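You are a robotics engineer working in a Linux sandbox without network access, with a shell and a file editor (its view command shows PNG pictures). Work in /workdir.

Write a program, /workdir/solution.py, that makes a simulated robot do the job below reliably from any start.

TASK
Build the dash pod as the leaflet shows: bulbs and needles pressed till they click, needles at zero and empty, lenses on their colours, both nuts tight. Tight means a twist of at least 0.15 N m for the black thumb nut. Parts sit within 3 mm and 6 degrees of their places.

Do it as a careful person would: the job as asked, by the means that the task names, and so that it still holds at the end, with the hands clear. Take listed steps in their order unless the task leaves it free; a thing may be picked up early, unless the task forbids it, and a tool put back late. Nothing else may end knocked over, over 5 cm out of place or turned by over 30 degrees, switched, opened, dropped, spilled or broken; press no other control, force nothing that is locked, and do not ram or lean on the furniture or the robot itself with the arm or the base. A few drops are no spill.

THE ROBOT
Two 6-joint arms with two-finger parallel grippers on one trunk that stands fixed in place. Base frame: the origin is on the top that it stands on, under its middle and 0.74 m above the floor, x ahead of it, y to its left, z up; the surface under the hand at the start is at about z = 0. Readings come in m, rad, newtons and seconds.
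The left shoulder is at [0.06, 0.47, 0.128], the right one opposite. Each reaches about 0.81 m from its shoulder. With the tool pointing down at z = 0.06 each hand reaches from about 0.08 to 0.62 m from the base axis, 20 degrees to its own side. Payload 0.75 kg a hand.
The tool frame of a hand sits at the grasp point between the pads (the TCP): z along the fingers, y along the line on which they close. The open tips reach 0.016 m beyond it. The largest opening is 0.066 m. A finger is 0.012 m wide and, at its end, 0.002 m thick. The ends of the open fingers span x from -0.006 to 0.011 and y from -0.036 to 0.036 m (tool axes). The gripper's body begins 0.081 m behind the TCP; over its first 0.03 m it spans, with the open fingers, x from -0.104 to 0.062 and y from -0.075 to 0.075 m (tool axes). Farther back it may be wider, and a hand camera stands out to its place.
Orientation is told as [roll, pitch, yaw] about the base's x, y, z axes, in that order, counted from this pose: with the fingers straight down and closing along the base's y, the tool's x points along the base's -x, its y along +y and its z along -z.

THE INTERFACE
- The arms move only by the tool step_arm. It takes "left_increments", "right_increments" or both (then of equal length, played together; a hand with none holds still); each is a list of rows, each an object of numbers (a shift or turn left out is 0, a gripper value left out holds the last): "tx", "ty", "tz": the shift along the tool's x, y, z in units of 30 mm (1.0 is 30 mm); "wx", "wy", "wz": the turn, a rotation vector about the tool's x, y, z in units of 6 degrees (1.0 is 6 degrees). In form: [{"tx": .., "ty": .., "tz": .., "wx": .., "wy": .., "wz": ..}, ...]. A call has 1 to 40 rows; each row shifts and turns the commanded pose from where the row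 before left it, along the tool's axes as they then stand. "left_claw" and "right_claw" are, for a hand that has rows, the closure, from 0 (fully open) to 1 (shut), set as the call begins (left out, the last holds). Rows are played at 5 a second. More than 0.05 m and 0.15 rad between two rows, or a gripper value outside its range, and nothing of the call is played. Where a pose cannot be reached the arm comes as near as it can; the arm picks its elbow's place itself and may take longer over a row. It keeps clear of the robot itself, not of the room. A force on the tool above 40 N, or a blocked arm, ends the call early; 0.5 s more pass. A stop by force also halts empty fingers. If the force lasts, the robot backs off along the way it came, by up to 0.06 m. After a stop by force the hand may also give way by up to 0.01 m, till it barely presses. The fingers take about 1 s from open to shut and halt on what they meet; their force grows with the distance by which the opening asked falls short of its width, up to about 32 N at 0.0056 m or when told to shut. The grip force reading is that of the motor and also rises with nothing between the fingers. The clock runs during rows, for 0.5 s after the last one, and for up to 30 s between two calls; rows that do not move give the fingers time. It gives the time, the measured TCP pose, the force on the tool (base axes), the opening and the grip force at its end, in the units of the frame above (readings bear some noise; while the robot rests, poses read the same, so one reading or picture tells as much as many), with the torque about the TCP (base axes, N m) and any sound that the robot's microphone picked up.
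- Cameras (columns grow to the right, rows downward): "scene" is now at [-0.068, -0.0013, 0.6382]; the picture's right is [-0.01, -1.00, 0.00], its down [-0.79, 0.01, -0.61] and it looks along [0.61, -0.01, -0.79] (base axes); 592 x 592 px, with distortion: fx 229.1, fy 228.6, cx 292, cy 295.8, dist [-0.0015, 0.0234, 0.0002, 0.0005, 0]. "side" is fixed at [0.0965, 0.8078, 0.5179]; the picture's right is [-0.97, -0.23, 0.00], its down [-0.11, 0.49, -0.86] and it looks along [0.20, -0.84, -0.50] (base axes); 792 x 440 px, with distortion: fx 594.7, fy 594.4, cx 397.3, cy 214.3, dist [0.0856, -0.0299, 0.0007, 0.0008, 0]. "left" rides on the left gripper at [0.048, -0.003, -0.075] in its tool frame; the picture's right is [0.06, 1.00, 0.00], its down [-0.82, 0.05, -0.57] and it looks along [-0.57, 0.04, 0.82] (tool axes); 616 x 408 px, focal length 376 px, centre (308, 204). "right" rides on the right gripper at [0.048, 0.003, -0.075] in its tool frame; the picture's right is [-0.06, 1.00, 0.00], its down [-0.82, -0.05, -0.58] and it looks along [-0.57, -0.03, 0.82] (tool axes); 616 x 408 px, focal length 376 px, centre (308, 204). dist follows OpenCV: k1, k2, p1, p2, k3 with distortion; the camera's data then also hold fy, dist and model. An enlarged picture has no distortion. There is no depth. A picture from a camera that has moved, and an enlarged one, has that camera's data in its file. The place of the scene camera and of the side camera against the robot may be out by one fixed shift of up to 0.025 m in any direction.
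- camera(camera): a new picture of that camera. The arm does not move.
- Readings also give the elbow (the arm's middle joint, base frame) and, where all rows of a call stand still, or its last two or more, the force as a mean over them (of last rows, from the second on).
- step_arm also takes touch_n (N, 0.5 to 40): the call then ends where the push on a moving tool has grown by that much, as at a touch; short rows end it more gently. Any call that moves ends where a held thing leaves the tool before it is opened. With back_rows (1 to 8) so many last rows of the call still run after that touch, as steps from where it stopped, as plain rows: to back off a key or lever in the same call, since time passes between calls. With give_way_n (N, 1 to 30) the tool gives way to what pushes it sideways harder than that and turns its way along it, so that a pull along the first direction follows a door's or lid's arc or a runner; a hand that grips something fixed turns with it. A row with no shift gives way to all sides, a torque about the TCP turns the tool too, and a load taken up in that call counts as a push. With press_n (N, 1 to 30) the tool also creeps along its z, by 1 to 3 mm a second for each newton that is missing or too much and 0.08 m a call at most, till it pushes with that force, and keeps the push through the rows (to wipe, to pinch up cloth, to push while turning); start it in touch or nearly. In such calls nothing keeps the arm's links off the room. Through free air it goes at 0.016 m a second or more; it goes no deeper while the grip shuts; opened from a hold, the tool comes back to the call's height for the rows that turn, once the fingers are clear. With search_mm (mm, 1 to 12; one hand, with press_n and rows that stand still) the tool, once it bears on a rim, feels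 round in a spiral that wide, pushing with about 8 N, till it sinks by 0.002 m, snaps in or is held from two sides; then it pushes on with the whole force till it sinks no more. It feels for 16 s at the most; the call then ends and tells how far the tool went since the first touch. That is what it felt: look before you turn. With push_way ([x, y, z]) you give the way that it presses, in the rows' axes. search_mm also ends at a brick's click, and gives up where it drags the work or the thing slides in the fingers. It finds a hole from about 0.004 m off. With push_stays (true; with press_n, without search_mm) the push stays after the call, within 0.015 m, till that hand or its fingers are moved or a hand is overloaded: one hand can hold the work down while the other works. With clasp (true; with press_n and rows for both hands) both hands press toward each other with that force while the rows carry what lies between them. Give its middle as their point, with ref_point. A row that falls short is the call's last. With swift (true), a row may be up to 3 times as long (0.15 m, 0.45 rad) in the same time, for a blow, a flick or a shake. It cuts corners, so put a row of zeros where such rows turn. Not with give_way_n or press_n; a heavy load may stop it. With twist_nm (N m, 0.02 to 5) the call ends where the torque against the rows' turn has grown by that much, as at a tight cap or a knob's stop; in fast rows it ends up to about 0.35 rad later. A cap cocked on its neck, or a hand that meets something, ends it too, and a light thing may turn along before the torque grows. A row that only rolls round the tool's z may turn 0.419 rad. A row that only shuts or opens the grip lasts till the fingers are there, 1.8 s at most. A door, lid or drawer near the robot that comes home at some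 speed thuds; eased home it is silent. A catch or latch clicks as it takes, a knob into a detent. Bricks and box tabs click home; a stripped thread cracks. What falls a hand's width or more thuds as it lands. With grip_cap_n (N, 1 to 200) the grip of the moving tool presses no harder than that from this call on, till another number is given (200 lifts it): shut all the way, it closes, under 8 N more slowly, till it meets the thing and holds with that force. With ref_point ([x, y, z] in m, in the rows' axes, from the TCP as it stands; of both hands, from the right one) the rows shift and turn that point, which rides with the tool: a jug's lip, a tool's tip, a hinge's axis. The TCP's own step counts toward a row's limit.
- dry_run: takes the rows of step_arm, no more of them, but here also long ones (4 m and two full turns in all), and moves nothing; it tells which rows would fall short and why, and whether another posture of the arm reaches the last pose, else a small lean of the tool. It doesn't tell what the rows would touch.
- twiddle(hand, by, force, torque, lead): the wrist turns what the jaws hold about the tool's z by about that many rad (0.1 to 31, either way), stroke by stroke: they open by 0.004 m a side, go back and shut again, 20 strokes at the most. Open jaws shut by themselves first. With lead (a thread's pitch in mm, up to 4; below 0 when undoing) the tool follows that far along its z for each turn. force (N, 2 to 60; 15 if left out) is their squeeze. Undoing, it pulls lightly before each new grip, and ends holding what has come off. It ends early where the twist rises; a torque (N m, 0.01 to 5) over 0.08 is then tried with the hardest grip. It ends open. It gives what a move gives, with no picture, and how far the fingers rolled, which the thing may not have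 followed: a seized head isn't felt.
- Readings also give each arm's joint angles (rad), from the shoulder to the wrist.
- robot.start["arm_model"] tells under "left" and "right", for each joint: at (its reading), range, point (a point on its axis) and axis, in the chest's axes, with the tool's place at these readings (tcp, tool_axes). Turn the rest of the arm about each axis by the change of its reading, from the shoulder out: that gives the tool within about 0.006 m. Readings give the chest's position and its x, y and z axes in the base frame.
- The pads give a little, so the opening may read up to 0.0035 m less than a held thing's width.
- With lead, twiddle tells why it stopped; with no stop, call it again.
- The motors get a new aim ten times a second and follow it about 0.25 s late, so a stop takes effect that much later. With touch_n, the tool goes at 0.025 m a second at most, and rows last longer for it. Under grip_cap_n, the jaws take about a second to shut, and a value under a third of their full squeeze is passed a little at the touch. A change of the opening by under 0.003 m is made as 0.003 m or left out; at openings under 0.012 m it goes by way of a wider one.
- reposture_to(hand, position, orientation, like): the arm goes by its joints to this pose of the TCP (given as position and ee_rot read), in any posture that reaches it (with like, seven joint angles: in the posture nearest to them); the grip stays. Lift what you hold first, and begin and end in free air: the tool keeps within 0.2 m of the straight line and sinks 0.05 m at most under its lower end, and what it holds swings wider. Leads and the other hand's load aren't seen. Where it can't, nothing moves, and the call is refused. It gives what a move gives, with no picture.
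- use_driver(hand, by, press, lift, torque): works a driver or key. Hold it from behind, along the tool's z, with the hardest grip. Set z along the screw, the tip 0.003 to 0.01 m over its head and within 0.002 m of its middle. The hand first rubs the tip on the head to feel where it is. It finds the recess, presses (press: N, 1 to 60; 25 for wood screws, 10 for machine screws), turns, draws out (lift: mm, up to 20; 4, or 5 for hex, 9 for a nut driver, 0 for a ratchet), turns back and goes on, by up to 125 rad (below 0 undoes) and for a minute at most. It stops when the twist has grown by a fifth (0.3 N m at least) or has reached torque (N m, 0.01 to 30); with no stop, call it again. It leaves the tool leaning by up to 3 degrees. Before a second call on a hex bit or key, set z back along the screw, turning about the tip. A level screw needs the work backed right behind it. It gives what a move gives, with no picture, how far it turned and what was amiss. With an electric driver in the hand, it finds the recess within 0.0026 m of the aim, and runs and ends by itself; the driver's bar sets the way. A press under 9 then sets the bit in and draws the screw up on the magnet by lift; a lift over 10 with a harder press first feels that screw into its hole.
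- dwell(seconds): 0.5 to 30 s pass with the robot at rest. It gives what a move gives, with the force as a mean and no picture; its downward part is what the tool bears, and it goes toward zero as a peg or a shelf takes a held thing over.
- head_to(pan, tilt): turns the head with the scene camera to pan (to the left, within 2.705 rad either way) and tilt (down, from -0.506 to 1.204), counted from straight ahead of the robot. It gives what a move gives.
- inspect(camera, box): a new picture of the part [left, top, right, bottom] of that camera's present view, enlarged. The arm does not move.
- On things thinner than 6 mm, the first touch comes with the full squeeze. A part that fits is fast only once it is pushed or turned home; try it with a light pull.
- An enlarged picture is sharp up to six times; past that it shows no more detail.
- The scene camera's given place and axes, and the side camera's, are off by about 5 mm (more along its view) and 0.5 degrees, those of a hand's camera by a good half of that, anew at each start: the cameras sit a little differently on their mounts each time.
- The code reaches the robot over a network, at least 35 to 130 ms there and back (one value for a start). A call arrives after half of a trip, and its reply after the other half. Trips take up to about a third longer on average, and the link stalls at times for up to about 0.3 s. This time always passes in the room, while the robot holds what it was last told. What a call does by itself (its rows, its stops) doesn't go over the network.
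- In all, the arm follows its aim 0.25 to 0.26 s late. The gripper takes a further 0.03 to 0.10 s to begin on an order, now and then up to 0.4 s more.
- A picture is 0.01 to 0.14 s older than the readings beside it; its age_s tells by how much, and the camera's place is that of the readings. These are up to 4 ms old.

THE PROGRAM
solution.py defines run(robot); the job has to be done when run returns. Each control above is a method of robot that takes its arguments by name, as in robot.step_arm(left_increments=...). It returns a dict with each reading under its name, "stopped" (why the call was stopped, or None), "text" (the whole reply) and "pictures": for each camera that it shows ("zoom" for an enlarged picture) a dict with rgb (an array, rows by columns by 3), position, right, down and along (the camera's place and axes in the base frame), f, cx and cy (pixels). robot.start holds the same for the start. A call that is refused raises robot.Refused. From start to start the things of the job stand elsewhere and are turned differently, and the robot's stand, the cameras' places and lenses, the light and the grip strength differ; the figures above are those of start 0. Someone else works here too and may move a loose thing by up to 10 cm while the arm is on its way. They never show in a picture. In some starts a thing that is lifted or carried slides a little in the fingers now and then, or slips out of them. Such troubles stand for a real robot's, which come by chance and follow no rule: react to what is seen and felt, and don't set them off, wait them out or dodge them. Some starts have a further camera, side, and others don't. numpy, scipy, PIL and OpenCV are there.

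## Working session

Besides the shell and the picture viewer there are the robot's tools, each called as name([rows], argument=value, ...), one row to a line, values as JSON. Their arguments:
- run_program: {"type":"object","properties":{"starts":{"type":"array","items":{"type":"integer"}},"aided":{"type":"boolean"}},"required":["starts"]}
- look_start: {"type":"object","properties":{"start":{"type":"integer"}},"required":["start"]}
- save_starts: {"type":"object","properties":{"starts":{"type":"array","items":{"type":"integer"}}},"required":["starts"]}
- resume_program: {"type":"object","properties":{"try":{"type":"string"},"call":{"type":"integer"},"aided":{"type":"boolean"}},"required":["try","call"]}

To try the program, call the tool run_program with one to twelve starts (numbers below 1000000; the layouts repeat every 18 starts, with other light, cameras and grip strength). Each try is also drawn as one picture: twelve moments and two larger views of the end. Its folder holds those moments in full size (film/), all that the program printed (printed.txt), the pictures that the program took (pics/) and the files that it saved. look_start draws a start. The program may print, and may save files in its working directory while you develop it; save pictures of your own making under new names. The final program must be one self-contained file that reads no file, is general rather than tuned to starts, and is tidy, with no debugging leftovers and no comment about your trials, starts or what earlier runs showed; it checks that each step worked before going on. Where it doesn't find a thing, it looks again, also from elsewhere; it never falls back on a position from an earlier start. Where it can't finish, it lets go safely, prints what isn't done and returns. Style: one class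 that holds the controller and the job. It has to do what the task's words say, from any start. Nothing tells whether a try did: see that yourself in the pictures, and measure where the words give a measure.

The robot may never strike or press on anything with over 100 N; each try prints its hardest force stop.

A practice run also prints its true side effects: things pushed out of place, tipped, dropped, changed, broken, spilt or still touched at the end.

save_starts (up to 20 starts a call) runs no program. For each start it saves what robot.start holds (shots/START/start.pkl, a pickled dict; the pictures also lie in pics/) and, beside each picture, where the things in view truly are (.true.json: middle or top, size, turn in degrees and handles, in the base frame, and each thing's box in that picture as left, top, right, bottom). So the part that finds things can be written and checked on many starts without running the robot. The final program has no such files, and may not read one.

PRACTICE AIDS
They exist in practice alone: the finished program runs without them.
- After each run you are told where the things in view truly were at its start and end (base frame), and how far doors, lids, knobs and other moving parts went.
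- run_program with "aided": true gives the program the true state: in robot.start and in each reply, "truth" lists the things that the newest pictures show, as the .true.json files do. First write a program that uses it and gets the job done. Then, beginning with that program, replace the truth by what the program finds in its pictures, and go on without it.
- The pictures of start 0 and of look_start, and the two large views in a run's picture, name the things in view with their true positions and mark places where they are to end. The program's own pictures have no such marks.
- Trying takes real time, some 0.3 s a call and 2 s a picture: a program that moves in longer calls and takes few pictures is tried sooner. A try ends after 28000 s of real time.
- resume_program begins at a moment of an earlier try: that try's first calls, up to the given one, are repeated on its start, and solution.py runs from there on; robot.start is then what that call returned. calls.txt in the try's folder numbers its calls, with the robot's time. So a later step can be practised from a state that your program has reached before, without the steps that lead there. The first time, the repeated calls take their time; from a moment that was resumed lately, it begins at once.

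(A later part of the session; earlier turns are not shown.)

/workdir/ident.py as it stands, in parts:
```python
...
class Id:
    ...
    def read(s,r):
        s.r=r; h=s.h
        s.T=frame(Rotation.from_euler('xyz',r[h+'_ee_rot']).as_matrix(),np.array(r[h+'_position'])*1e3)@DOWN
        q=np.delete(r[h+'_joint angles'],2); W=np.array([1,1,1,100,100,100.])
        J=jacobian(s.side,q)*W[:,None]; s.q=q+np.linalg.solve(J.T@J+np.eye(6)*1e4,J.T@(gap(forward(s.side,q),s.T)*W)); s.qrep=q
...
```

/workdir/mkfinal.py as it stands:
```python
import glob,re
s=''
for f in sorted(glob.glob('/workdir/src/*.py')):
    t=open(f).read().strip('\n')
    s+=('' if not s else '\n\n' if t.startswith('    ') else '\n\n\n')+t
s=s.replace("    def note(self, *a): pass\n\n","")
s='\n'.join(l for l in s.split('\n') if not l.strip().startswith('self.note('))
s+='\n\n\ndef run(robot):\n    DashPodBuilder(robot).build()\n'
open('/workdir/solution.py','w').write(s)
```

```bash
cd /workdir && python mkfinal.py && python -c "import solution; print('ok')" && python -m pyflakes solution.py; grep -n "note" solution.py; wc solution.py; awk 'length>130' solution.py | wc -l; sed -n 1,620p solution.py
```

```text
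ok
  2192  14424 115826 solution.py
13
"""Builds the dash pod: five bulbs, four lenses, two gauges, two needles, the cover and two nuts.

Lengths are in mm. Poses are 4 x 4 matrices in the bench frame, whose origin lies on the table
under the middle of the board. Both arms and all cameras are tied to that frame by fitting the
edges of the board and the pod to their pictures.
"""
from contextlib import suppress
from types import SimpleNamespace as Record

import cv2
import numpy as np
from scipy.spatial import ConvexHull
from scipy.spatial.transform import Rotation

cv2.setNumThreads(1)


# ---------------------------------------------------------------- geometry

def shift(x=0.0, y=0.0, z=0.0):
    x, y, z = np.broadcast_arrays(x, y, z)
    pose = np.tile(np.eye(4), x.shape + (1, 1))
    pose[..., :3, 3] = np.stack([x, y, z], -1)
    return pose


def spin(axis, angle):
    """Turn about the axis 'x', 'y' or 'z' by an angle (or an array of angles) in radians."""
    i, j = {'x': (1, 2), 'y': (2, 0), 'z': (0, 1)}[axis]
    pose = np.tile(np.eye(4), np.shape(angle) + (1, 1))
    pose[..., i, i] = pose[..., j, j] = np.cos(angle)
    pose[..., j, i] = np.sin(angle)
    pose[..., i, j] = -np.sin(angle)
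    return pose


def frame(rotation, position):
    pose = np.eye(4)
    pose[:3, :3], pose[:3, 3] = rotation, position
    return pose


def inverse(pose):
    return np.linalg.inv(pose)


def carry(pose, points):
    """Points (n x 3) given in the frame of a pose, or of many poses, in the outer frame."""
    return points @ np.swapaxes(pose[..., :3, :3], -1, -2) + pose[..., None, :3, 3]


def nudge(pose, step):
    """Shifts a pose by step[:3] and turns it about its own origin by step[3:], in outer axes."""
    return frame(Rotation.from_rotvec(step[3:]).as_matrix() @ pose[:3, :3], pose[:3, 3] + step[:3])


def gap(start, end):
    """The step that nudges one pose into another."""
    turn = end[..., :3, :3] @ np.swapaxes(start[..., :3, :3], -1, -2)
    return np.concatenate([end[..., :3, 3] - start[..., :3, 3], Rotation.from_matrix(turn).as_rotvec()], -1)


def flat(pose):
    """A pose without its height and tilt."""
    return shift(*pose[:2, 3]) @ spin('z', np.arctan2(pose[1, 0], pose[0, 0]))


def unit(vector):
    return vector / (np.linalg.norm(vector, axis=-1, keepdims=True) + 1e-12)


def altered(record, **changes):
    return Record(**dict(vars(record), **changes))


def wrap(angle):
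    return (angle + np.pi) % (2 * np.pi) - np.pi


# ---------------------------------------------------------------- the arms

DOWN = np.diag([-1.0, 1.0, -1.0, 1.0])
UPPER_ARM, ELBOW_BEND = np.hypot(59.55, 300.0), np.arctan2(59.55, 300.0)
FOREARM, HAND = 300.0, 199.7
JOINT_LOW = np.array([-3.05, -1.81, 0.45, -3.0, 0.25, -3.0])
JOINT_HIGH = np.array([3.05, 1.22, 3.05, 3.0, 2.15, 3.0])
PARK = np.array([-0.55, -0.7, 2.25, 0.0, 1.45, 0.0])


def told_pose(position, angles):
    """A tool pose from its position (m) and its roll, pitch and yaw."""
    return frame(Rotation.from_euler('xyz', angles).as_matrix(), np.array(position) * 1000) @ DOWN


def links(side, q):
    """Frames of the six joints and the tool in the base frame; side is 1 (left) or -1 (right)."""
    q = np.moveaxis(q, -1, 0)
    waist = shift(60.0, 470.0 * side, 128.0) @ spin('z', -side * q[0])
    shoulder = waist @ spin('y', q[1])
    elbow = shoulder @ shift(59.55, 0.0, 300.0) @ spin('y', q[2])
    forearm = elbow @ shift(z=FOREARM) @ spin('z', -side * q[3])
    wrist = forearm @ spin('y', q[4])
    roll = wrist @ spin('z', -side * q[5])
    return waist, shoulder, elbow, forearm, wrist, roll, roll @ shift(z=HAND)


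def forward(side, q):
    return links(side, q)[-1]


def backward(side, tool):
    """Joint angles for tool poses; NaN where out of reach."""
    x, y, z = np.moveaxis(tool[..., :3, 3] - HAND * tool[..., :3, 2] - (60.0, 470.0 * side, 128.0), -1, 0)
    heading, reach = np.arctan2(y, x), np.hypot(x, y)
    cosine = (reach ** 2 + z ** 2 - UPPER_ARM ** 2 - FOREARM ** 2) / (2 * UPPER_ARM * FOREARM)
    elbow = np.arccos(np.where(np.abs(cosine) < 1, cosine, np.nan))
    lift = np.arctan2(reach, z) - np.arctan2(FOREARM * np.sin(elbow), UPPER_ARM + FOREARM * cosine)
    rest = np.swapaxes(spin('z', heading) @ spin('y', lift + elbow), -1, -2) @ tool
    return np.stack([-side * heading, lift - ELBOW_BEND, elbow + ELBOW_BEND,
                     -side * np.arctan2(rest[..., 1, 2], rest[..., 0, 2]),
                     np.arccos(np.clip(rest[..., 2, 2], -1, 1)),
                     -side * np.arctan2(rest[..., 2, 1], -rest[..., 2, 0])], -1)


def jacobian(side, q):
    """Tool step (mm, rad) for each radian of each joint."""
    *joints, tool = links(side, q)
    axes = [joint[..., :3, 1] if i in (1, 2, 4) else -side * joint[..., :3, 2] for i, joint in enumerate(joints)]
    return np.stack([np.concatenate([np.cross(axis, tool[..., :3, 3] - joint[..., :3, 3]), axis], -1)
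                     for axis, joint in zip(axes, joints)], -1)


def gravity_torques(side, q):
    """Torque (N m) that the arm's weight puts on each joint."""
    *joints, tool = links(side, q)
    elbow, wrist = joints[2][..., :3, 3], joints[4][..., :3, 3]
    weights = [(8.0, elbow), (4.4, wrist), (7.4, tool[..., :3, 3] - 90 * tool[..., :3, 2])]
    torques = []
    for i, joint in enumerate(joints):
        axis = joint[..., :3, 1] if i in (1, 2, 4) else -side * joint[..., :3, 2]
        lever = sum(weight * (place - joint[..., :3, 3]) for weight, place in weights[min(max(i - 1, 0), 2):])
        torques.append((axis[..., 1] * lever[..., 0] - axis[..., 0] * lever[..., 1]) / 1000)
    return np.stack(torques, -1)


# The errors of an arm: where the bench lies (6), joint offsets (6), sag of the joints (6), the
# pose of the hand on the wrist (6), and what is left over in the present posture (6).
ERROR_SPREAD = np.r_[25, 25, 2, 0.002, 0.002, 0.03, [0.04] * 6, 0, 0.002, 0.004, 0.005, 0.005, 0,
                     [1.0] * 3, [0.005] * 3, [0.2] * 3, [0.0008] * 3]


def true_pose(arm, q, errors=None):
    """Where the tool really is, in the bench frame, when the joints read q."""
    errors = arm.errors if errors is None else errors
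    bent = q + errors[6:12] + errors[12:18] * gravity_torques(arm.side, q)
    return nudge(np.eye(4), errors[:6]) @ arm.base @ forward(arm.side, bent) @ hand_error(errors)


def hand_error(errors):
    return nudge(np.eye(4), errors[18:24] + errors[24:])


def joints_for(arm, tool):
    """What the joints have to read for the tool to be at these poses of the bench frame."""
    base = nudge(np.eye(4), arm.errors[:6]) @ arm.base
    q = backward(arm.side, inverse(base) @ tool @ inverse(hand_error(arm.errors))) - arm.errors[6:12]
    return q - arm.errors[12:18] * gravity_torques(arm.side, q)


def slack(q):
    """How far postures keep clear of the joints' ends and of the straight wrist; NaN if out of reach."""
    return np.minimum(q - JOINT_LOW, JOINT_HIGH - q).min(-1)


# A joint stays behind its aim by a sag and by friction (rad), both of which grow with its load (per N m).
SAG, LOAD_SAG = np.array([[0, 1.4, -1.4, 0, 0.85, 0], [0, 2.57, 2.56, 11.5, 2.7, 0]]) / 1000
FRICTION, LOAD_FRICTION = np.array([[1.85, 3.1, 3.95, 1.7, 2.7, 3.0], [0, 1.51, 0.93, 3.0, 1.9, 0]]) / 1000
STIFFNESS = np.array([55.0, 250.0, 220.0, 55.0, 70.0, 30.0])


def aim_for(side, q, way):
    """The aim that brings the joints to a posture when each of them moves that way (1, 0 or -1)."""
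    load = gravity_torques(side, q)
    return q - SAG - LOAD_SAG * load + way * (FRICTION + LOAD_FRICTION * np.abs(load))


def kalman(mean, spread, terms, surprise, noise):
    gain = np.linalg.solve(terms @ spread @ terms.T + noise, terms @ spread).T
    spread = spread - gain @ terms @ spread
    return mean + gain @ surprise, (spread + spread.T) / 2


# ---------------------------------------------------------------- the bench

BOARD_TOP, RACK_FLOOR, POD_FLOOR, SOCKET_TOP, WALL_TOP, STUD_TOP = 12.0, 12.8, 26.0, 34.0, 38.0, 74.0
SOCKETS = [(-27.0, 51.0), (-27.0, 17.0), (-27.0, -17.0), (-27.0, -51.0), (6.0, -17.0)]
LENS_COLOURS = ['green', 'blue', 'red', 'orange']
STUDS = [(26.0, 96.0), (26.0, -96.0)]
RINGS = [(32.0, -50.0, 20.2, -np.pi / 2), (26.0, 26.0, 30.2, np.pi / 2)]
RACK_HOLES = [(-100.0, 145.0 + 40 * i) for i in range(5)]
LEAFLET_HALF, LEAFLET_SLOPE = 213.0, 1.9
EAR_TOP, THREAD, PITCH, TIGHT, STROKE = 65.3, 7.5, 1.25, 0.15, 5.6
MAP_CORNER, MAP_SHAPE = np.array([-400.0, -650.0]), (800, 1300)


def ring(x, y, radius, count=24, start=0.0, end=2 * np.pi):
    angle = np.linspace(start, end, count + 1)
    return np.c_[x + radius * np.cos(angle), y + radius * np.sin(angle)]


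def box(x0, x1, y0, y1):
    return np.array([(x0, y0), (x1, y0), (x1, y1), (x0, y1), (x0, y0)], float)


def prism(outline, low, high):
    return np.vstack([np.c_[outline, np.full(len(outline), z)] for z in (low, high)])


def pod_outline(inset=0.0):
    """The rounded trapezium of the pod's wall."""
    corners = [(-25.7, -57.8, -180, -100.7), (47.8, -71.7, -100.7, 0), (47.8, 71.7, 0, 100.7), (-25.7, 57.8, 100.7, 180)]
    line = np.vstack([ring(x, y, 18.3 - inset, 6, *np.radians([start, end])) for x, y, start, end in corners])
    return np.vstack([line, line[:1]])


def edge_points(line, z, contrast, spacing):
    """Rows of middle, run and contrast (1: lighter on the left, -1: darker, 0: either) for the bits of a line."""
    line = np.c_[line, np.full(len(line), z)] if line.shape[1] == 2 else line
    rows = []
    for a, b in zip(line, line[1:]):
        count = max(1, int(np.linalg.norm(b - a) / spacing))
        rows += [np.r_[a + (b - a) * (i + 0.5) / count, (b - a) / count, contrast] for i in range(count)]
    return np.array(rows)


def circle_points(x, y, z, radius, contrast, count, start=0.0, end=2 * np.pi):
    angle = start + (end - start) * (np.arange(count) + 0.5) / count
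    cos, sin, one, bit = radius * np.cos(angle), radius * np.sin(angle), np.ones(count), (end - start) / count
    return np.c_[x + cos, y + sin, z * one, -sin * bit, cos * bit, 0 * one, contrast * one]


WORK_AREA = box(-270, 250, -510, 510)
LOOKOUTS = [(60, 30), (110, 200), (60, 380), (-120, 300), (-160, 100),
            (60, -30), (110, -200), (60, -380), (-120, -300), (-160, -100)]


def bench_edges():
    edges = [edge_points(box(-139.3, 139.3, -349.3, 349.3), BOARD_TOP, 1, 10),
             edge_points(box(-58.6, 77.7, -112.5, 112.5), 19.8, 0, 7),
             edge_points(box(-112.45, -87.5, 132.5, 317.4), 19.8, 1, 8),
             edge_points(box(-131.1, -112.9, -60.25, 60.25), 12.2, 1, 6),
             edge_points(pod_outline(), WALL_TOP, 1, 5), edge_points(pod_outline(3.5), WALL_TOP, -1, 5)]
    for x, y in SOCKETS:
        edges += [circle_points(x, y, 33.25, 7.5, 0, 16), circle_points(x, y, 32.75, 4.37, -1, 12)]
    edges += [circle_points(x, y, 26.25, 12.37, 0, 24) for x, y in SOCKETS[:4]]
    for x, y, radius, notch in RINGS:
        edges += [circle_points(x, y, 33.0, radius + wall, contrast, int(1.4 * radius), notch + 0.25, notch + 6.03)
                  for wall, contrast in ((0.0, -1), (3.33, 1))]
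    edges += [circle_points(x, y, 38.1, 9.56, 1, 16) for x, y in STUDS]
    edges += [circle_points(x, y, 20.3, 4.2, 1, 10) for x in (-47.95, 68.1) for y in (-103.0, 103.0)]
    edges += [circle_points(x, y, 19.8, 4.4, -1, 10) for x, y in RACK_HOLES]
    return np.vstack(edges)


def paint(heights, outline, top):
    """Sets a height map (one cell to the mm) to a height within an outline."""
    cv2.fillPoly(heights, [np.round((outline - MAP_CORNER)[:, ::-1] * 16).astype(np.int32)], float(top), shift=4)


def height_at(heights, points):
    cell = np.clip(np.rint(points[..., :2] - MAP_CORNER).astype(np.int32), 0, np.array(MAP_SHAPE) - 1)
    return heights[cell[..., 0], cell[..., 1]]


def bench_heights():
    heights = np.zeros(MAP_SHAPE, np.float32)
    shapes = [(box(-139, 139, -349, 349), BOARD_TOP), (box(-112, -88, 133, 317), 19.8), (box(-70, 88, -30, 30), 19.8),
              (box(-16, 35, -123, 123), 19.8), (box(-58, 77, -112, 112), 19.8),
              (pod_outline(0.4), WALL_TOP), (pod_outline(3.6), POD_FLOOR)]
    for x, y, radius, _ in RINGS:
        shapes += [(ring(x, y, radius + 2.9, 48), 33.0), (ring(x, y, radius, 48), POD_FLOOR)]
    for x, y in SOCKETS:
        shapes += [(ring(x, y, 7.0), 33.25), (ring(x, y, 4.6), POD_FLOOR)]
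    shapes += [(ring(x, y, 4.6), RACK_FLOOR) for x, y in RACK_HOLES]
    for x, y in STUDS:
        shapes += [(ring(x, y, 9.0), WALL_TOP), (ring(x, y, 4.0), STUD_TOP)]
    for outline, top in shapes:
        paint(heights, outline, top)
    return heights


def foot_edges(side):
    """Where a foot of the robot stands out against the table for its head, in the base frame."""
    line = np.array([(102, 44, 8), (102, -44, 8), (41, -105, 4), (-42, -105, 0), (-89, -58, 0)]) + (60, 470, 0)
    return edge_points(line * (1.0, side, 1.0), None, side, 4)


def fixtures(base):
    """The corners of the robot's feet, shoulders and mast."""
    shapes = [(ring(0, 0, 56), 48), (ring(-10, 0, 40), 150)]
    for y in (470, -470):
        shapes += [(ring(60, y, 117, 8, np.pi / 8, 17 * np.pi / 8), 11), (ring(60, y, 72), 170)]
    return [carry(base, prism(outline, 0, top)) for outline, top in shapes]


def surroundings(base, leaflet):
    """The height map of the bench with the leaflet behind it and the robot's mast and feet."""
    heights = BENCH_HEIGHTS.copy()
    for x in range(-4, 170, 4):
        outline = np.c_[box(x, 220, -LEAFLET_HALF - 4, LEAFLET_HALF + 4), np.zeros(5)]
        paint(heights, carry(leaflet, outline)[:, :2], min(LEAFLET_SLOPE * (x + 8), 300))
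    for corners in fixtures(base):
        paint(heights, cv2.convexHull(np.float32(corners[:, :2]))[:, 0], corners[:, 2].max())
    return heights


BENCH_EDGES, BENCH_HEIGHTS = bench_edges(), bench_heights()


# ---------------------------------------------------------------- pictures

# Corners of a finger in the tool frame, y counted from its pad outward.
FINGER = np.array([(8.4, -0.1, 15.9), (-1.7, -0.1, 15.9), (8.4, 1.55, 15.9), (-1.7, 1.55, 15.9),
                   (16.2, 4.0, -25), (-16.1, 4.0, -25), (16.2, 20.5, -25), (-16.1, 20.5, -25),
                   (28.0, 6.0, -45), (-25.0, 6.0, -45), (28.0, 26.0, -45), (-25.0, 26.0, -45),
                   (28.0, 6.0, -62), (-28.0, 6.0, -62), (28.0, 26.0, -62), (-28.0, 26.0, -62)])


def on_fingers(points, width):
    """Points given from a pad outward, on each of the two fingers."""
    return [(points + (0, width / 2, 0)) * (1, way, 1) for way in (1, -1)]


def finger_edges(width):
    """The edges by which the dark fingers stand out in the picture of their own hand's camera."""
    near, far, outer = FINGER[:3]
    lines = np.array([(outer + 0.55 * (FINGER[6] - outer), outer + 0.03 * (FINGER[6] - outer)),
                      (near + 0.1 * (far - near), near + 0.9 * (far - near)),
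                      (far + 0.03 * (FINGER[5] - far), far + 0.7 * (FINGER[5] - far))])
    return np.vstack([edge_points(line, None, contrast, 0.7)
                      for finger, contrast in zip(on_fingers(lines, width), (-1, 1)) for line in finger])


def given_pose(picture):
    axes = np.array([picture['right'], picture['down'], picture['along']]).T
    return frame(Rotation.from_matrix(axes).as_matrix(), np.array(picture['position']) * 1000)


def make_view(picture, pose, white=None):
    image = cv2.GaussianBlur(np.asarray(picture['rgb'], np.float32), (0, 0), 0.7)
    return Record(image=image, pose=pose, f=picture['f'], centre=np.array([picture['cx'], picture['cy']]) - 0.5,
                  covered=np.zeros(image.shape[:2], np.uint8), white=white)


def project(view, points):
    local = (points - view.pose[:3, 3]) @ view.pose[:3, :3]
    return view.centre + view.f * local[..., :2] / np.maximum(local[..., 2:], 1.0)


def cover_up(view, points, margin):
    """Marks the part of a view that is hidden by the solid with these corners."""
    hull = cv2.convexHull(np.clip(project(view, points), -9000, 9000).astype(np.int32))
    cv2.fillConvexPoly(view.covered, hull, 1)
    cv2.polylines(view.covered, [hull], True, 1, max(1, int(2 * margin)))


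def sample(image, pixels):
    flat = pixels.reshape(-1, 2).astype(np.float32)
    padded = np.vstack([flat, np.zeros((-len(flat) % 256, 2), np.float32)]).reshape(-1, 256, 2)
    values = cv2.remap(image, padded, None, cv2.INTER_LINEAR, borderMode=cv2.BORDER_REPLICATE)
    return values.reshape(-1, *image.shape[2:])[:len(flat)].reshape(pixels.shape[:-1] + image.shape[2:])


def in_picture(view, points):
    pixels, size = project(view, points), np.array(view.covered.shape[::-1])
    cell = np.clip(pixels, 0, size - 1).astype(np.int32)
    return np.all((pixels > 4) & (pixels < size - 5), -1) & (view.covered[cell[..., 1], cell[..., 0]] == 0)


def unhidden(view, points, heights):
    """Whether nothing on the height map stands between points and the camera."""
    rise = np.r_[np.arange(1.5, 20, 0.8), np.arange(20, 76, 2.0)]
    ray = view.pose[:3, 3] - points
    share = np.minimum(rise / np.maximum(ray[:, 2:], 1.0), 1.0)
    track = points[:, None] + ray[:, None] * share[..., None]
    return np.all(height_at(heights, track) < track[..., 2], 1)


def find_edges(view, edges, reach):
    """For points of a model: the nearby edge in the picture, its normal, and how clear it is."""
    pixels = project(view, edges[:, :3])
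    along = unit(project(view, edges[:, :3] + 0.1 * edges[:, 3:6]) - pixels)
    normal = np.c_[along[:, 1], -along[:, 0]]
    steps = np.arange(-reach - 1.5, reach + 1.6, 0.5)
    track = pixels[:, None] + normal[:, None] * steps[:, None]
    profile = sum(sample(view.image, track + k * along[:, None]) for k in (-1, 0, 1)) / 3
    slope = profile[:, 2:] - profile[:, :-2]
    strength = np.sqrt((slope ** 2).mean(2)) * (edges[:, 6:] * slope.sum(2) >= 0)
    before, here, after, steps = strength[:, :-2], strength[:, 1:-1], strength[:, 2:], steps[2:-2]
    score = ((here >= before) & (here > after)) * np.minimum(here, 12 + reach ** 2 / 8) * np.exp(-0.5 * (steps / (0.8 * reach)) ** 2)
    best = np.arange(len(edges)), score.argmax(1)
    peak = np.clip(0.5 * (before[best] - after[best]) / (before[best] - 2 * here[best] + after[best] - 1e-6), -1, 1)
    found = pixels + normal * (steps[best[1]] + 0.5 * peak)[:, None]
    return found, normal, np.clip((here[best] - 2.5) / 8, 0, 1) * (score[best] > 0)


def pixel_terms(view, points, normal, pivot):
    """How far points go along their normals in the picture when they are nudged about a pivot."""
    local = (points - view.pose[:3, 3]) @ view.pose[:3, :3]
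    slope = np.c_[normal, -(normal * local[:, :2]).sum(1) / local[:, 2]] * view.f / local[:, 2:] @ view.pose[:3, :3].T
    return np.c_[slope, np.cross(points - pivot, slope)]


def fit_camera(view, edges, heights, spread, reaches):
    """Moves a view's camera till known edges lie on the picture's.

    Returns the share of the edges that were met and the information that they give on its pose.
    """
    guess, prior = view.pose, np.linalg.inv(spread)
    for reach in reaches:
        shown = edges[in_picture(view, edges[:, :3])]
        shown = shown if heights is None else shown[unhidden(view, shown[:, :3], heights)]
        if len(shown) < 20:
            view.pose = guess
            return 0.0, None
        found, normal, clear = find_edges(view, shown, reach)
        for _ in range(3):
            miss = ((found - project(view, shown[:, :3])) * normal).sum(1)
            weight = clear / (1 + (miss / (0.25 * reach)) ** 2) ** 2
            terms = -pixel_terms(view, shown[:, :3], normal, view.pose[:3, 3])
            information = terms.T @ (terms * weight[:, None])
            pull = terms.T @ (weight * miss) + prior @ gap(view.pose, guess)
            view.pose = nudge(view.pose, np.linalg.solve(information + prior, pull))
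    return float((clear * (np.abs(miss) < 0.4 * reach)).mean()), information


def search_bench(view, reach, turn):
    """The shift and turn of the bench, from where a view expects it, that fits the picture best."""
    cell, span = 2.0, int(reach / 2.0)
    edges = BENCH_EDGES[(BENCH_EDGES[:, 6] != 0) & (np.abs(BENCH_EDGES[:, 1]) < 140)]
    x, y = np.meshgrid(*[np.arange(-span - 110, span + 111) * cell] * 2, indexing='ij')
    plane = np.stack([x, y, np.full(x.shape, WALL_TOP)], -1)
    blurred = cv2.GaussianBlur(view.image.mean(2), (0, 0), 0.4 * cell * view.f / np.linalg.norm(view.pose[:3, 3]))
    slopes = np.array(np.gradient(sample(blurred, project(view, plane))))
    slopes = (slopes / (np.linalg.norm(slopes, axis=0) + 5) * in_picture(view, plane)).astype(np.float32)
    windows = np.lib.stride_tricks.sliding_window_view(slopes, (2 * span + 1,) * 2, axis=(1, 2))
    eye, best = view.pose[:3, 3], (-np.inf, None)
    for angle in np.arange(-turn, turn + 1e-6, 0.025):
        for scale in (0.94, 0.97, 1.0, 1.03, 1.06):
            points = carry(spin('z', angle), edges[:, :3])
            points = eye + (points - eye) * (eye[2] - WALL_TOP) / (eye[2] - points[:, 2:])
            cells = np.clip(np.rint(points[:, :2] * scale / cell).astype(int) + 110, 0, 220)
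            normals = (carry(spin('z', angle + np.pi / 2), unit(edges[:, 3:6])) * edges[:, 6:]).astype(np.float32)
            score = sum(normal[0] * windows[0, i, j] + normal[1] * windows[1, i, j]
                        for normal, (i, j) in zip(normals, cells))
            if score.max() > best[0]:
                place = np.r_[(np.array(np.unravel_index(score.argmax(), score.shape)) - span) * cell, WALL_TOP]
                best = score.max(), shift(*eye + (place - eye) / scale) @ shift(z=-WALL_TOP) @ spin('z', angle)
    return best[1]


# ---------------------------------------------------------------- room for the hand

MARGINS = (1, 2, 3, 5, 8, 12)


def box_skin(low, high, spacing):
    """Points over the surface of a box."""
    axes = [np.linspace(a, b, int(np.ceil((b - a) / spacing)) + 1) for a, b in zip(low, high)]
    grid = np.stack(np.meshgrid(*axes), -1).reshape(-1, 3)
    return grid[np.any((grid == low) | (grid == high), 1)]


def finger_skin(levels, spacing):
    """Points round a finger at these distances along it."""
    corners, rings = FINGER.reshape(-1, 4, 3)[::-1], []
    for z in levels:
        x1, y0, x0, y1 = [np.interp(z, corners[:, 0, 2], corners[:, i, j]) for i, j in ((0, 0), (0, 1), (3, 0), (3, 1))]
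        skin = box_skin((x0, y0, z), (x1, y1, z), spacing)
        rings.append(skin[np.any((skin[:, :2] == (x0, y0)) | (skin[:, :2] == (x1, y1)), 1)])
    return np.vstack(rings)


FINGER_END = finger_skin([15.9, 13, 10, 6, 2, -3, -8, -14, -20, -27], 5.0)
FINGER_ROOT = finger_skin([-36, -46, -62, -80], 18.0)
HAND_BODY = [box_skin((-34, -75, -112), (34, 75, -81), 20), box_skin((34, -14, -95), (62, 14, -70), 28),
             box_skin((-104, -26, -140), (-34, 26, -92), 20), box_skin((-34, -30, -235), (34, 30, -112), 34)]


def widen(heights):
    """The height map with everything on it grown sideways by each of the margins."""
    kernels = [np.ones((3, 3), np.uint8), cv2.getStructuringElement(cv2.MORPH_CROSS, (3, 3))]
    grown = {}
    for margin in range(1, MARGINS[-1] + 1):
        heights = cv2.dilate(heights, kernels[margin % 2])
        if margin in MARGINS:
            grown[margin] = heights
    return grown


def headroom(heights, tools, points):
    """How high the lowest of these points of a tool stays over a height map."""
    points = carry(tools.astype(np.float32), points.astype(np.float32))
    return (points[..., 2] - height_at(heights, points)).min(-1)


def bulk(width):
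    return np.vstack(HAND_BODY + on_fingers(FINGER_ROOT, width))


def room(grown, tools, width):
    """The margin (mm) that a hand keeps from all things at each of these poses; 0 where it has none."""
    margins = np.zeros(len(tools))
    fingers = np.vstack(on_fingers(FINGER_END, width))
    alive = np.flatnonzero(headroom(grown[1], tools, fingers) > 0.5)
    alive = alive[headroom(grown[8], tools[alive], bulk(width)) > 4]
    for margin in MARGINS[:-1]:
        alive = alive[headroom(grown[margin], tools[alive], fingers) > 0.5]
        margins[alive] = margin
    return margins


def berth(side, q, width):
    """How far a hand stays outside the space that the robot keeps free round its shoulder and its foot."""
    tools, gaps = forward(side, q).astype(np.float32), []
    for points, radius, top in ((bulk(width), 88, 250), (np.vstack(on_fingers(FINGER_END[::3], width)), 110, 60)):
        x, y, z = np.moveaxis(carry(tools, np.float32(points)), -1, 0)
        gaps.append(np.maximum(np.hypot(x - 60, y - 470 * side) - radius, z - top).min(-1))
    return np.minimum(*gaps)


def aloft(grown, tools, width, load=np.zeros((0, 3))):
    """How high a hand and its load stay over everything near them."""
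    points = np.vstack([bulk(width), *on_fingers(FINGER_END[::3], width), load])
    return headroom(grown[12], tools, points)


# ---------------------------------------------------------------- grasps

TIP, PAD_MIDDLE, PLAY, RAKE, BUMP = 15.9, 3.4, 3.0, 18.0, 25.0
TURNS = np.radians(np.arange(0, 360, 15))
FINE_TURNS = np.radians(np.arange(0, 360, 3))
LEANS = np.radians([0, 180] + [lean * way for lean in (10, 20, 30, 38, 45, 52, 70, 90, 110, 128, 142, 160) for way in (1, -1)])
LEAN_LIMITS = np.radians([-52, 39])
PROBES = np.array([(along, across, 0.0) for along, across in [(0, 0)] * 4 + [
    (1.4, 0), (-1.4, 0), (0, 1.2), (0, -1.2), (2.8, 0), (-2.8, 0), (0, 0), (4.2, 0), (-4.2, 0)]])
PAD = shift(PAD_MIDDLE, 0.0, TIP - 3)


def opening(width):
    """How wide the fingers stand before they take something this wide, and after they let it go."""
    return min(66.0, max(width + 2 * PLAY, 14.0))


def by_ends(grasps):
    """Whether the fingers close along a part's axis."""
    return np.abs(grasps[..., 2, 1]) > 0.7


def grasp_table(kind):
    """Tool poses in a part's frame, by turn about its axis and by variant, and how poorly each holds it."""
    low, high = kind.band
    heights = np.linspace(low + 2.5, high - 2.5, 3 if high - low < 15 else 4)
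    lean, height, depth = (values.ravel() for values in np.meshgrid(LEANS, heights, (1.5, 4.5), indexing='ij'))
    across = np.where((lean == 0) & (kind.name == 'nut'), 0.0, PAD_MIDDLE)
    variants = shift(z=height) @ spin('y', lean) @ DOWN @ shift(-across, 0.0, depth - TIP)
    line = carry(inverse(variants), np.linspace((0, 0, low), (0, 0, high), int(2 * (high - low))))
    back = TIP - line[..., 2]
    touch = 0.5 * ((back > 0) & (back < 12) & (np.abs(line[..., 0] - PAD_MIDDLE) < 5 + 0.2 * back)).sum(1)
    costs = np.where(touch >= 4, 12 / np.maximum(touch, 1), np.inf) + 0.1 * (4.5 - depth)
    if kind.round:
        way, across, depth = (values.ravel() for values in np.meshgrid((1, -1), (-3, 0, 3), (2.5, 4.5)))
        ends = shift(z=kind.length / 2) @ spin('x', way * np.pi / 2) @ shift(across - PAD_MIDDLE, 0.0, depth - TIP)
        variants, costs = np.vstack([variants, ends]), np.r_[costs, 3 + 0.5 * np.abs(across) - 0.4 * depth]
    grasps = shift(*kind.pivot) @ spin('z', TURNS)[:, None] @ variants
    costs = np.tile(costs, (len(TURNS), 1))
    if kind.name == 'cover':
        costs[np.abs(np.cos(TURNS)) > 0.01] = np.inf
        costs[:, np.cos(lean) < 0] = np.inf
    fingers = np.vstack([finger for width in (opening(kind.width), kind.width + 1) for finger in on_fingers(FINGER_END[::2], width)])
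    for piece in kind.pieces:
        if piece.corners[:, 0].max() > kind.width / 2 + 1 and piece.corners[:, 2].max() < 31:
            for turn in range(len(TURNS)):
                alive = np.flatnonzero(np.isfinite(costs[turn]))
                gaps = outside(piece.planes, carry(grasps[turn, alive], fingers)).min(1, initial=9.0)
                costs[turn, alive] += np.where(gaps > 1.0, 1.5 / np.maximum(gaps, 1.0), np.inf)
    return grasps, costs


def lean_of(grasps):
    """The angle, about the line on which the fingers close, between a tool and a part's axis."""
    return np.arctan2(grasps[..., 2, 0], -grasps[..., 2, 2]) * ~by_ends(grasps)


def level(kind, pose):
    """A round part's pose, turned about its own axis till its y axis lies level."""
    return pose @ spin('z', kind.round * np.arctan2(pose[2, 1], pose[2, 0]))


def turned_like(kind, pose, model):
    """A round part's pose, turned about its own axis to be as near as it can to another."""
    turn = pose[:3, :3].T @ model[:3, :3]
    return pose @ spin('z', kind.round * np.arctan2(turn[1, 0] - turn[0, 1], turn[0, 0] + turn[1, 1]))


def pinched(kind, grip):
    """How a part ends in the hand, once the fingers have squared and centred it."""
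    ends = by_ends(inverse(grip))
    middle = shift(*kind.pivot, kind.length / 2 if ends else np.mean(kind.band))
    pose = grip @ middle
    line = pose[:3, 0 if kind.name == 'cover' else 2]
    turn = np.cross(line, unit(line * ((0, 1, 0) if ends or kind.name == 'cover' else (1, 0, 1))))
    return nudge(pose, np.r_[0, -pose[1, 3], 0, turn]) @ inverse(middle)


def over_top(kind, pose, grasp):
    """How far a hand has to be drawn up from a grasp for its fingertips to be over the part."""
    skin = carry(pose, kind.skin)
    tips = carry(pose @ grasp, np.vstack(on_fingers(FINGER[:4], 0.0)))
    near = np.linalg.norm(skin[:, :2] - tips[:, :2].mean(0), axis=1) < kind.width / 2 + 8
python3.13: No module named pyflakes
```

```bash
cd /workdir && cat > lint.py <<'EOF'
import ast,sys,re
src=open('solution.py').read()
tree=ast.parse(src)
# unused locals
for fn in ast.walk(tree):
    if isinstance(fn,(ast.FunctionDef,)):
        st={};ld=set()
        for n in ast.walk(fn):
            if isinstance(n,ast.Name):
                if isinstance(n.ctx,ast.Store): st.setdefault(n.id,n.lineno)
                else: ld.add(n.id)
        for a in fn.args.args+fn.args.kwonlyargs:
            if a.arg!='self' and a.arg not in ld: print('unused arg',fn.name,a.arg)
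        for k,l in st.items():
            if k not in ld and k!='_': print('unused local',fn.name,k,l)
names=set()
for n in tree.body:
    if isinstance(n,ast.FunctionDef): names.add(n.name)
    if isinstance(n,ast.Assign):
        for t in ast.walk(n):
            if isinstance(t,ast.Name) and isinstance(t.ctx,ast.Store): names.add(t.id)
    if isinstance(n,ast.ClassDef):
        for m in n.body:
            if isinstance(m,ast.FunctionDef): names.add(m.name)
    if isinstance(n,(ast.Import,ast.ImportFrom)):
        for a in n.names: names.add(a.asname or a.name)
for k in sorted(names):
    if len(re.findall(r'\b'+k+r'\b',src))<2: print('unused name',k)
attrs=set(re.findall(r'self\.(\w+)',src))
for a in sorted(attrs):
    if len(re.findall(r'\.'+a+r'\b',src))<2 and 'def '+a not in src: print('attr once',a)
for i,l in enumerate(src.split('\n')):
    if len(l)>130: print('long',i+1,len(l))
EOF
python lint.py
```

```text
unused name __init__
long 400 133
long 580 133
long 919 137
long 1015 139
long 1033 131
long 1038 131
long 1050 136
long 1139 134
long 1304 136
long 1545 132
long 1649 131
long 1665 137
long 1750 133
```

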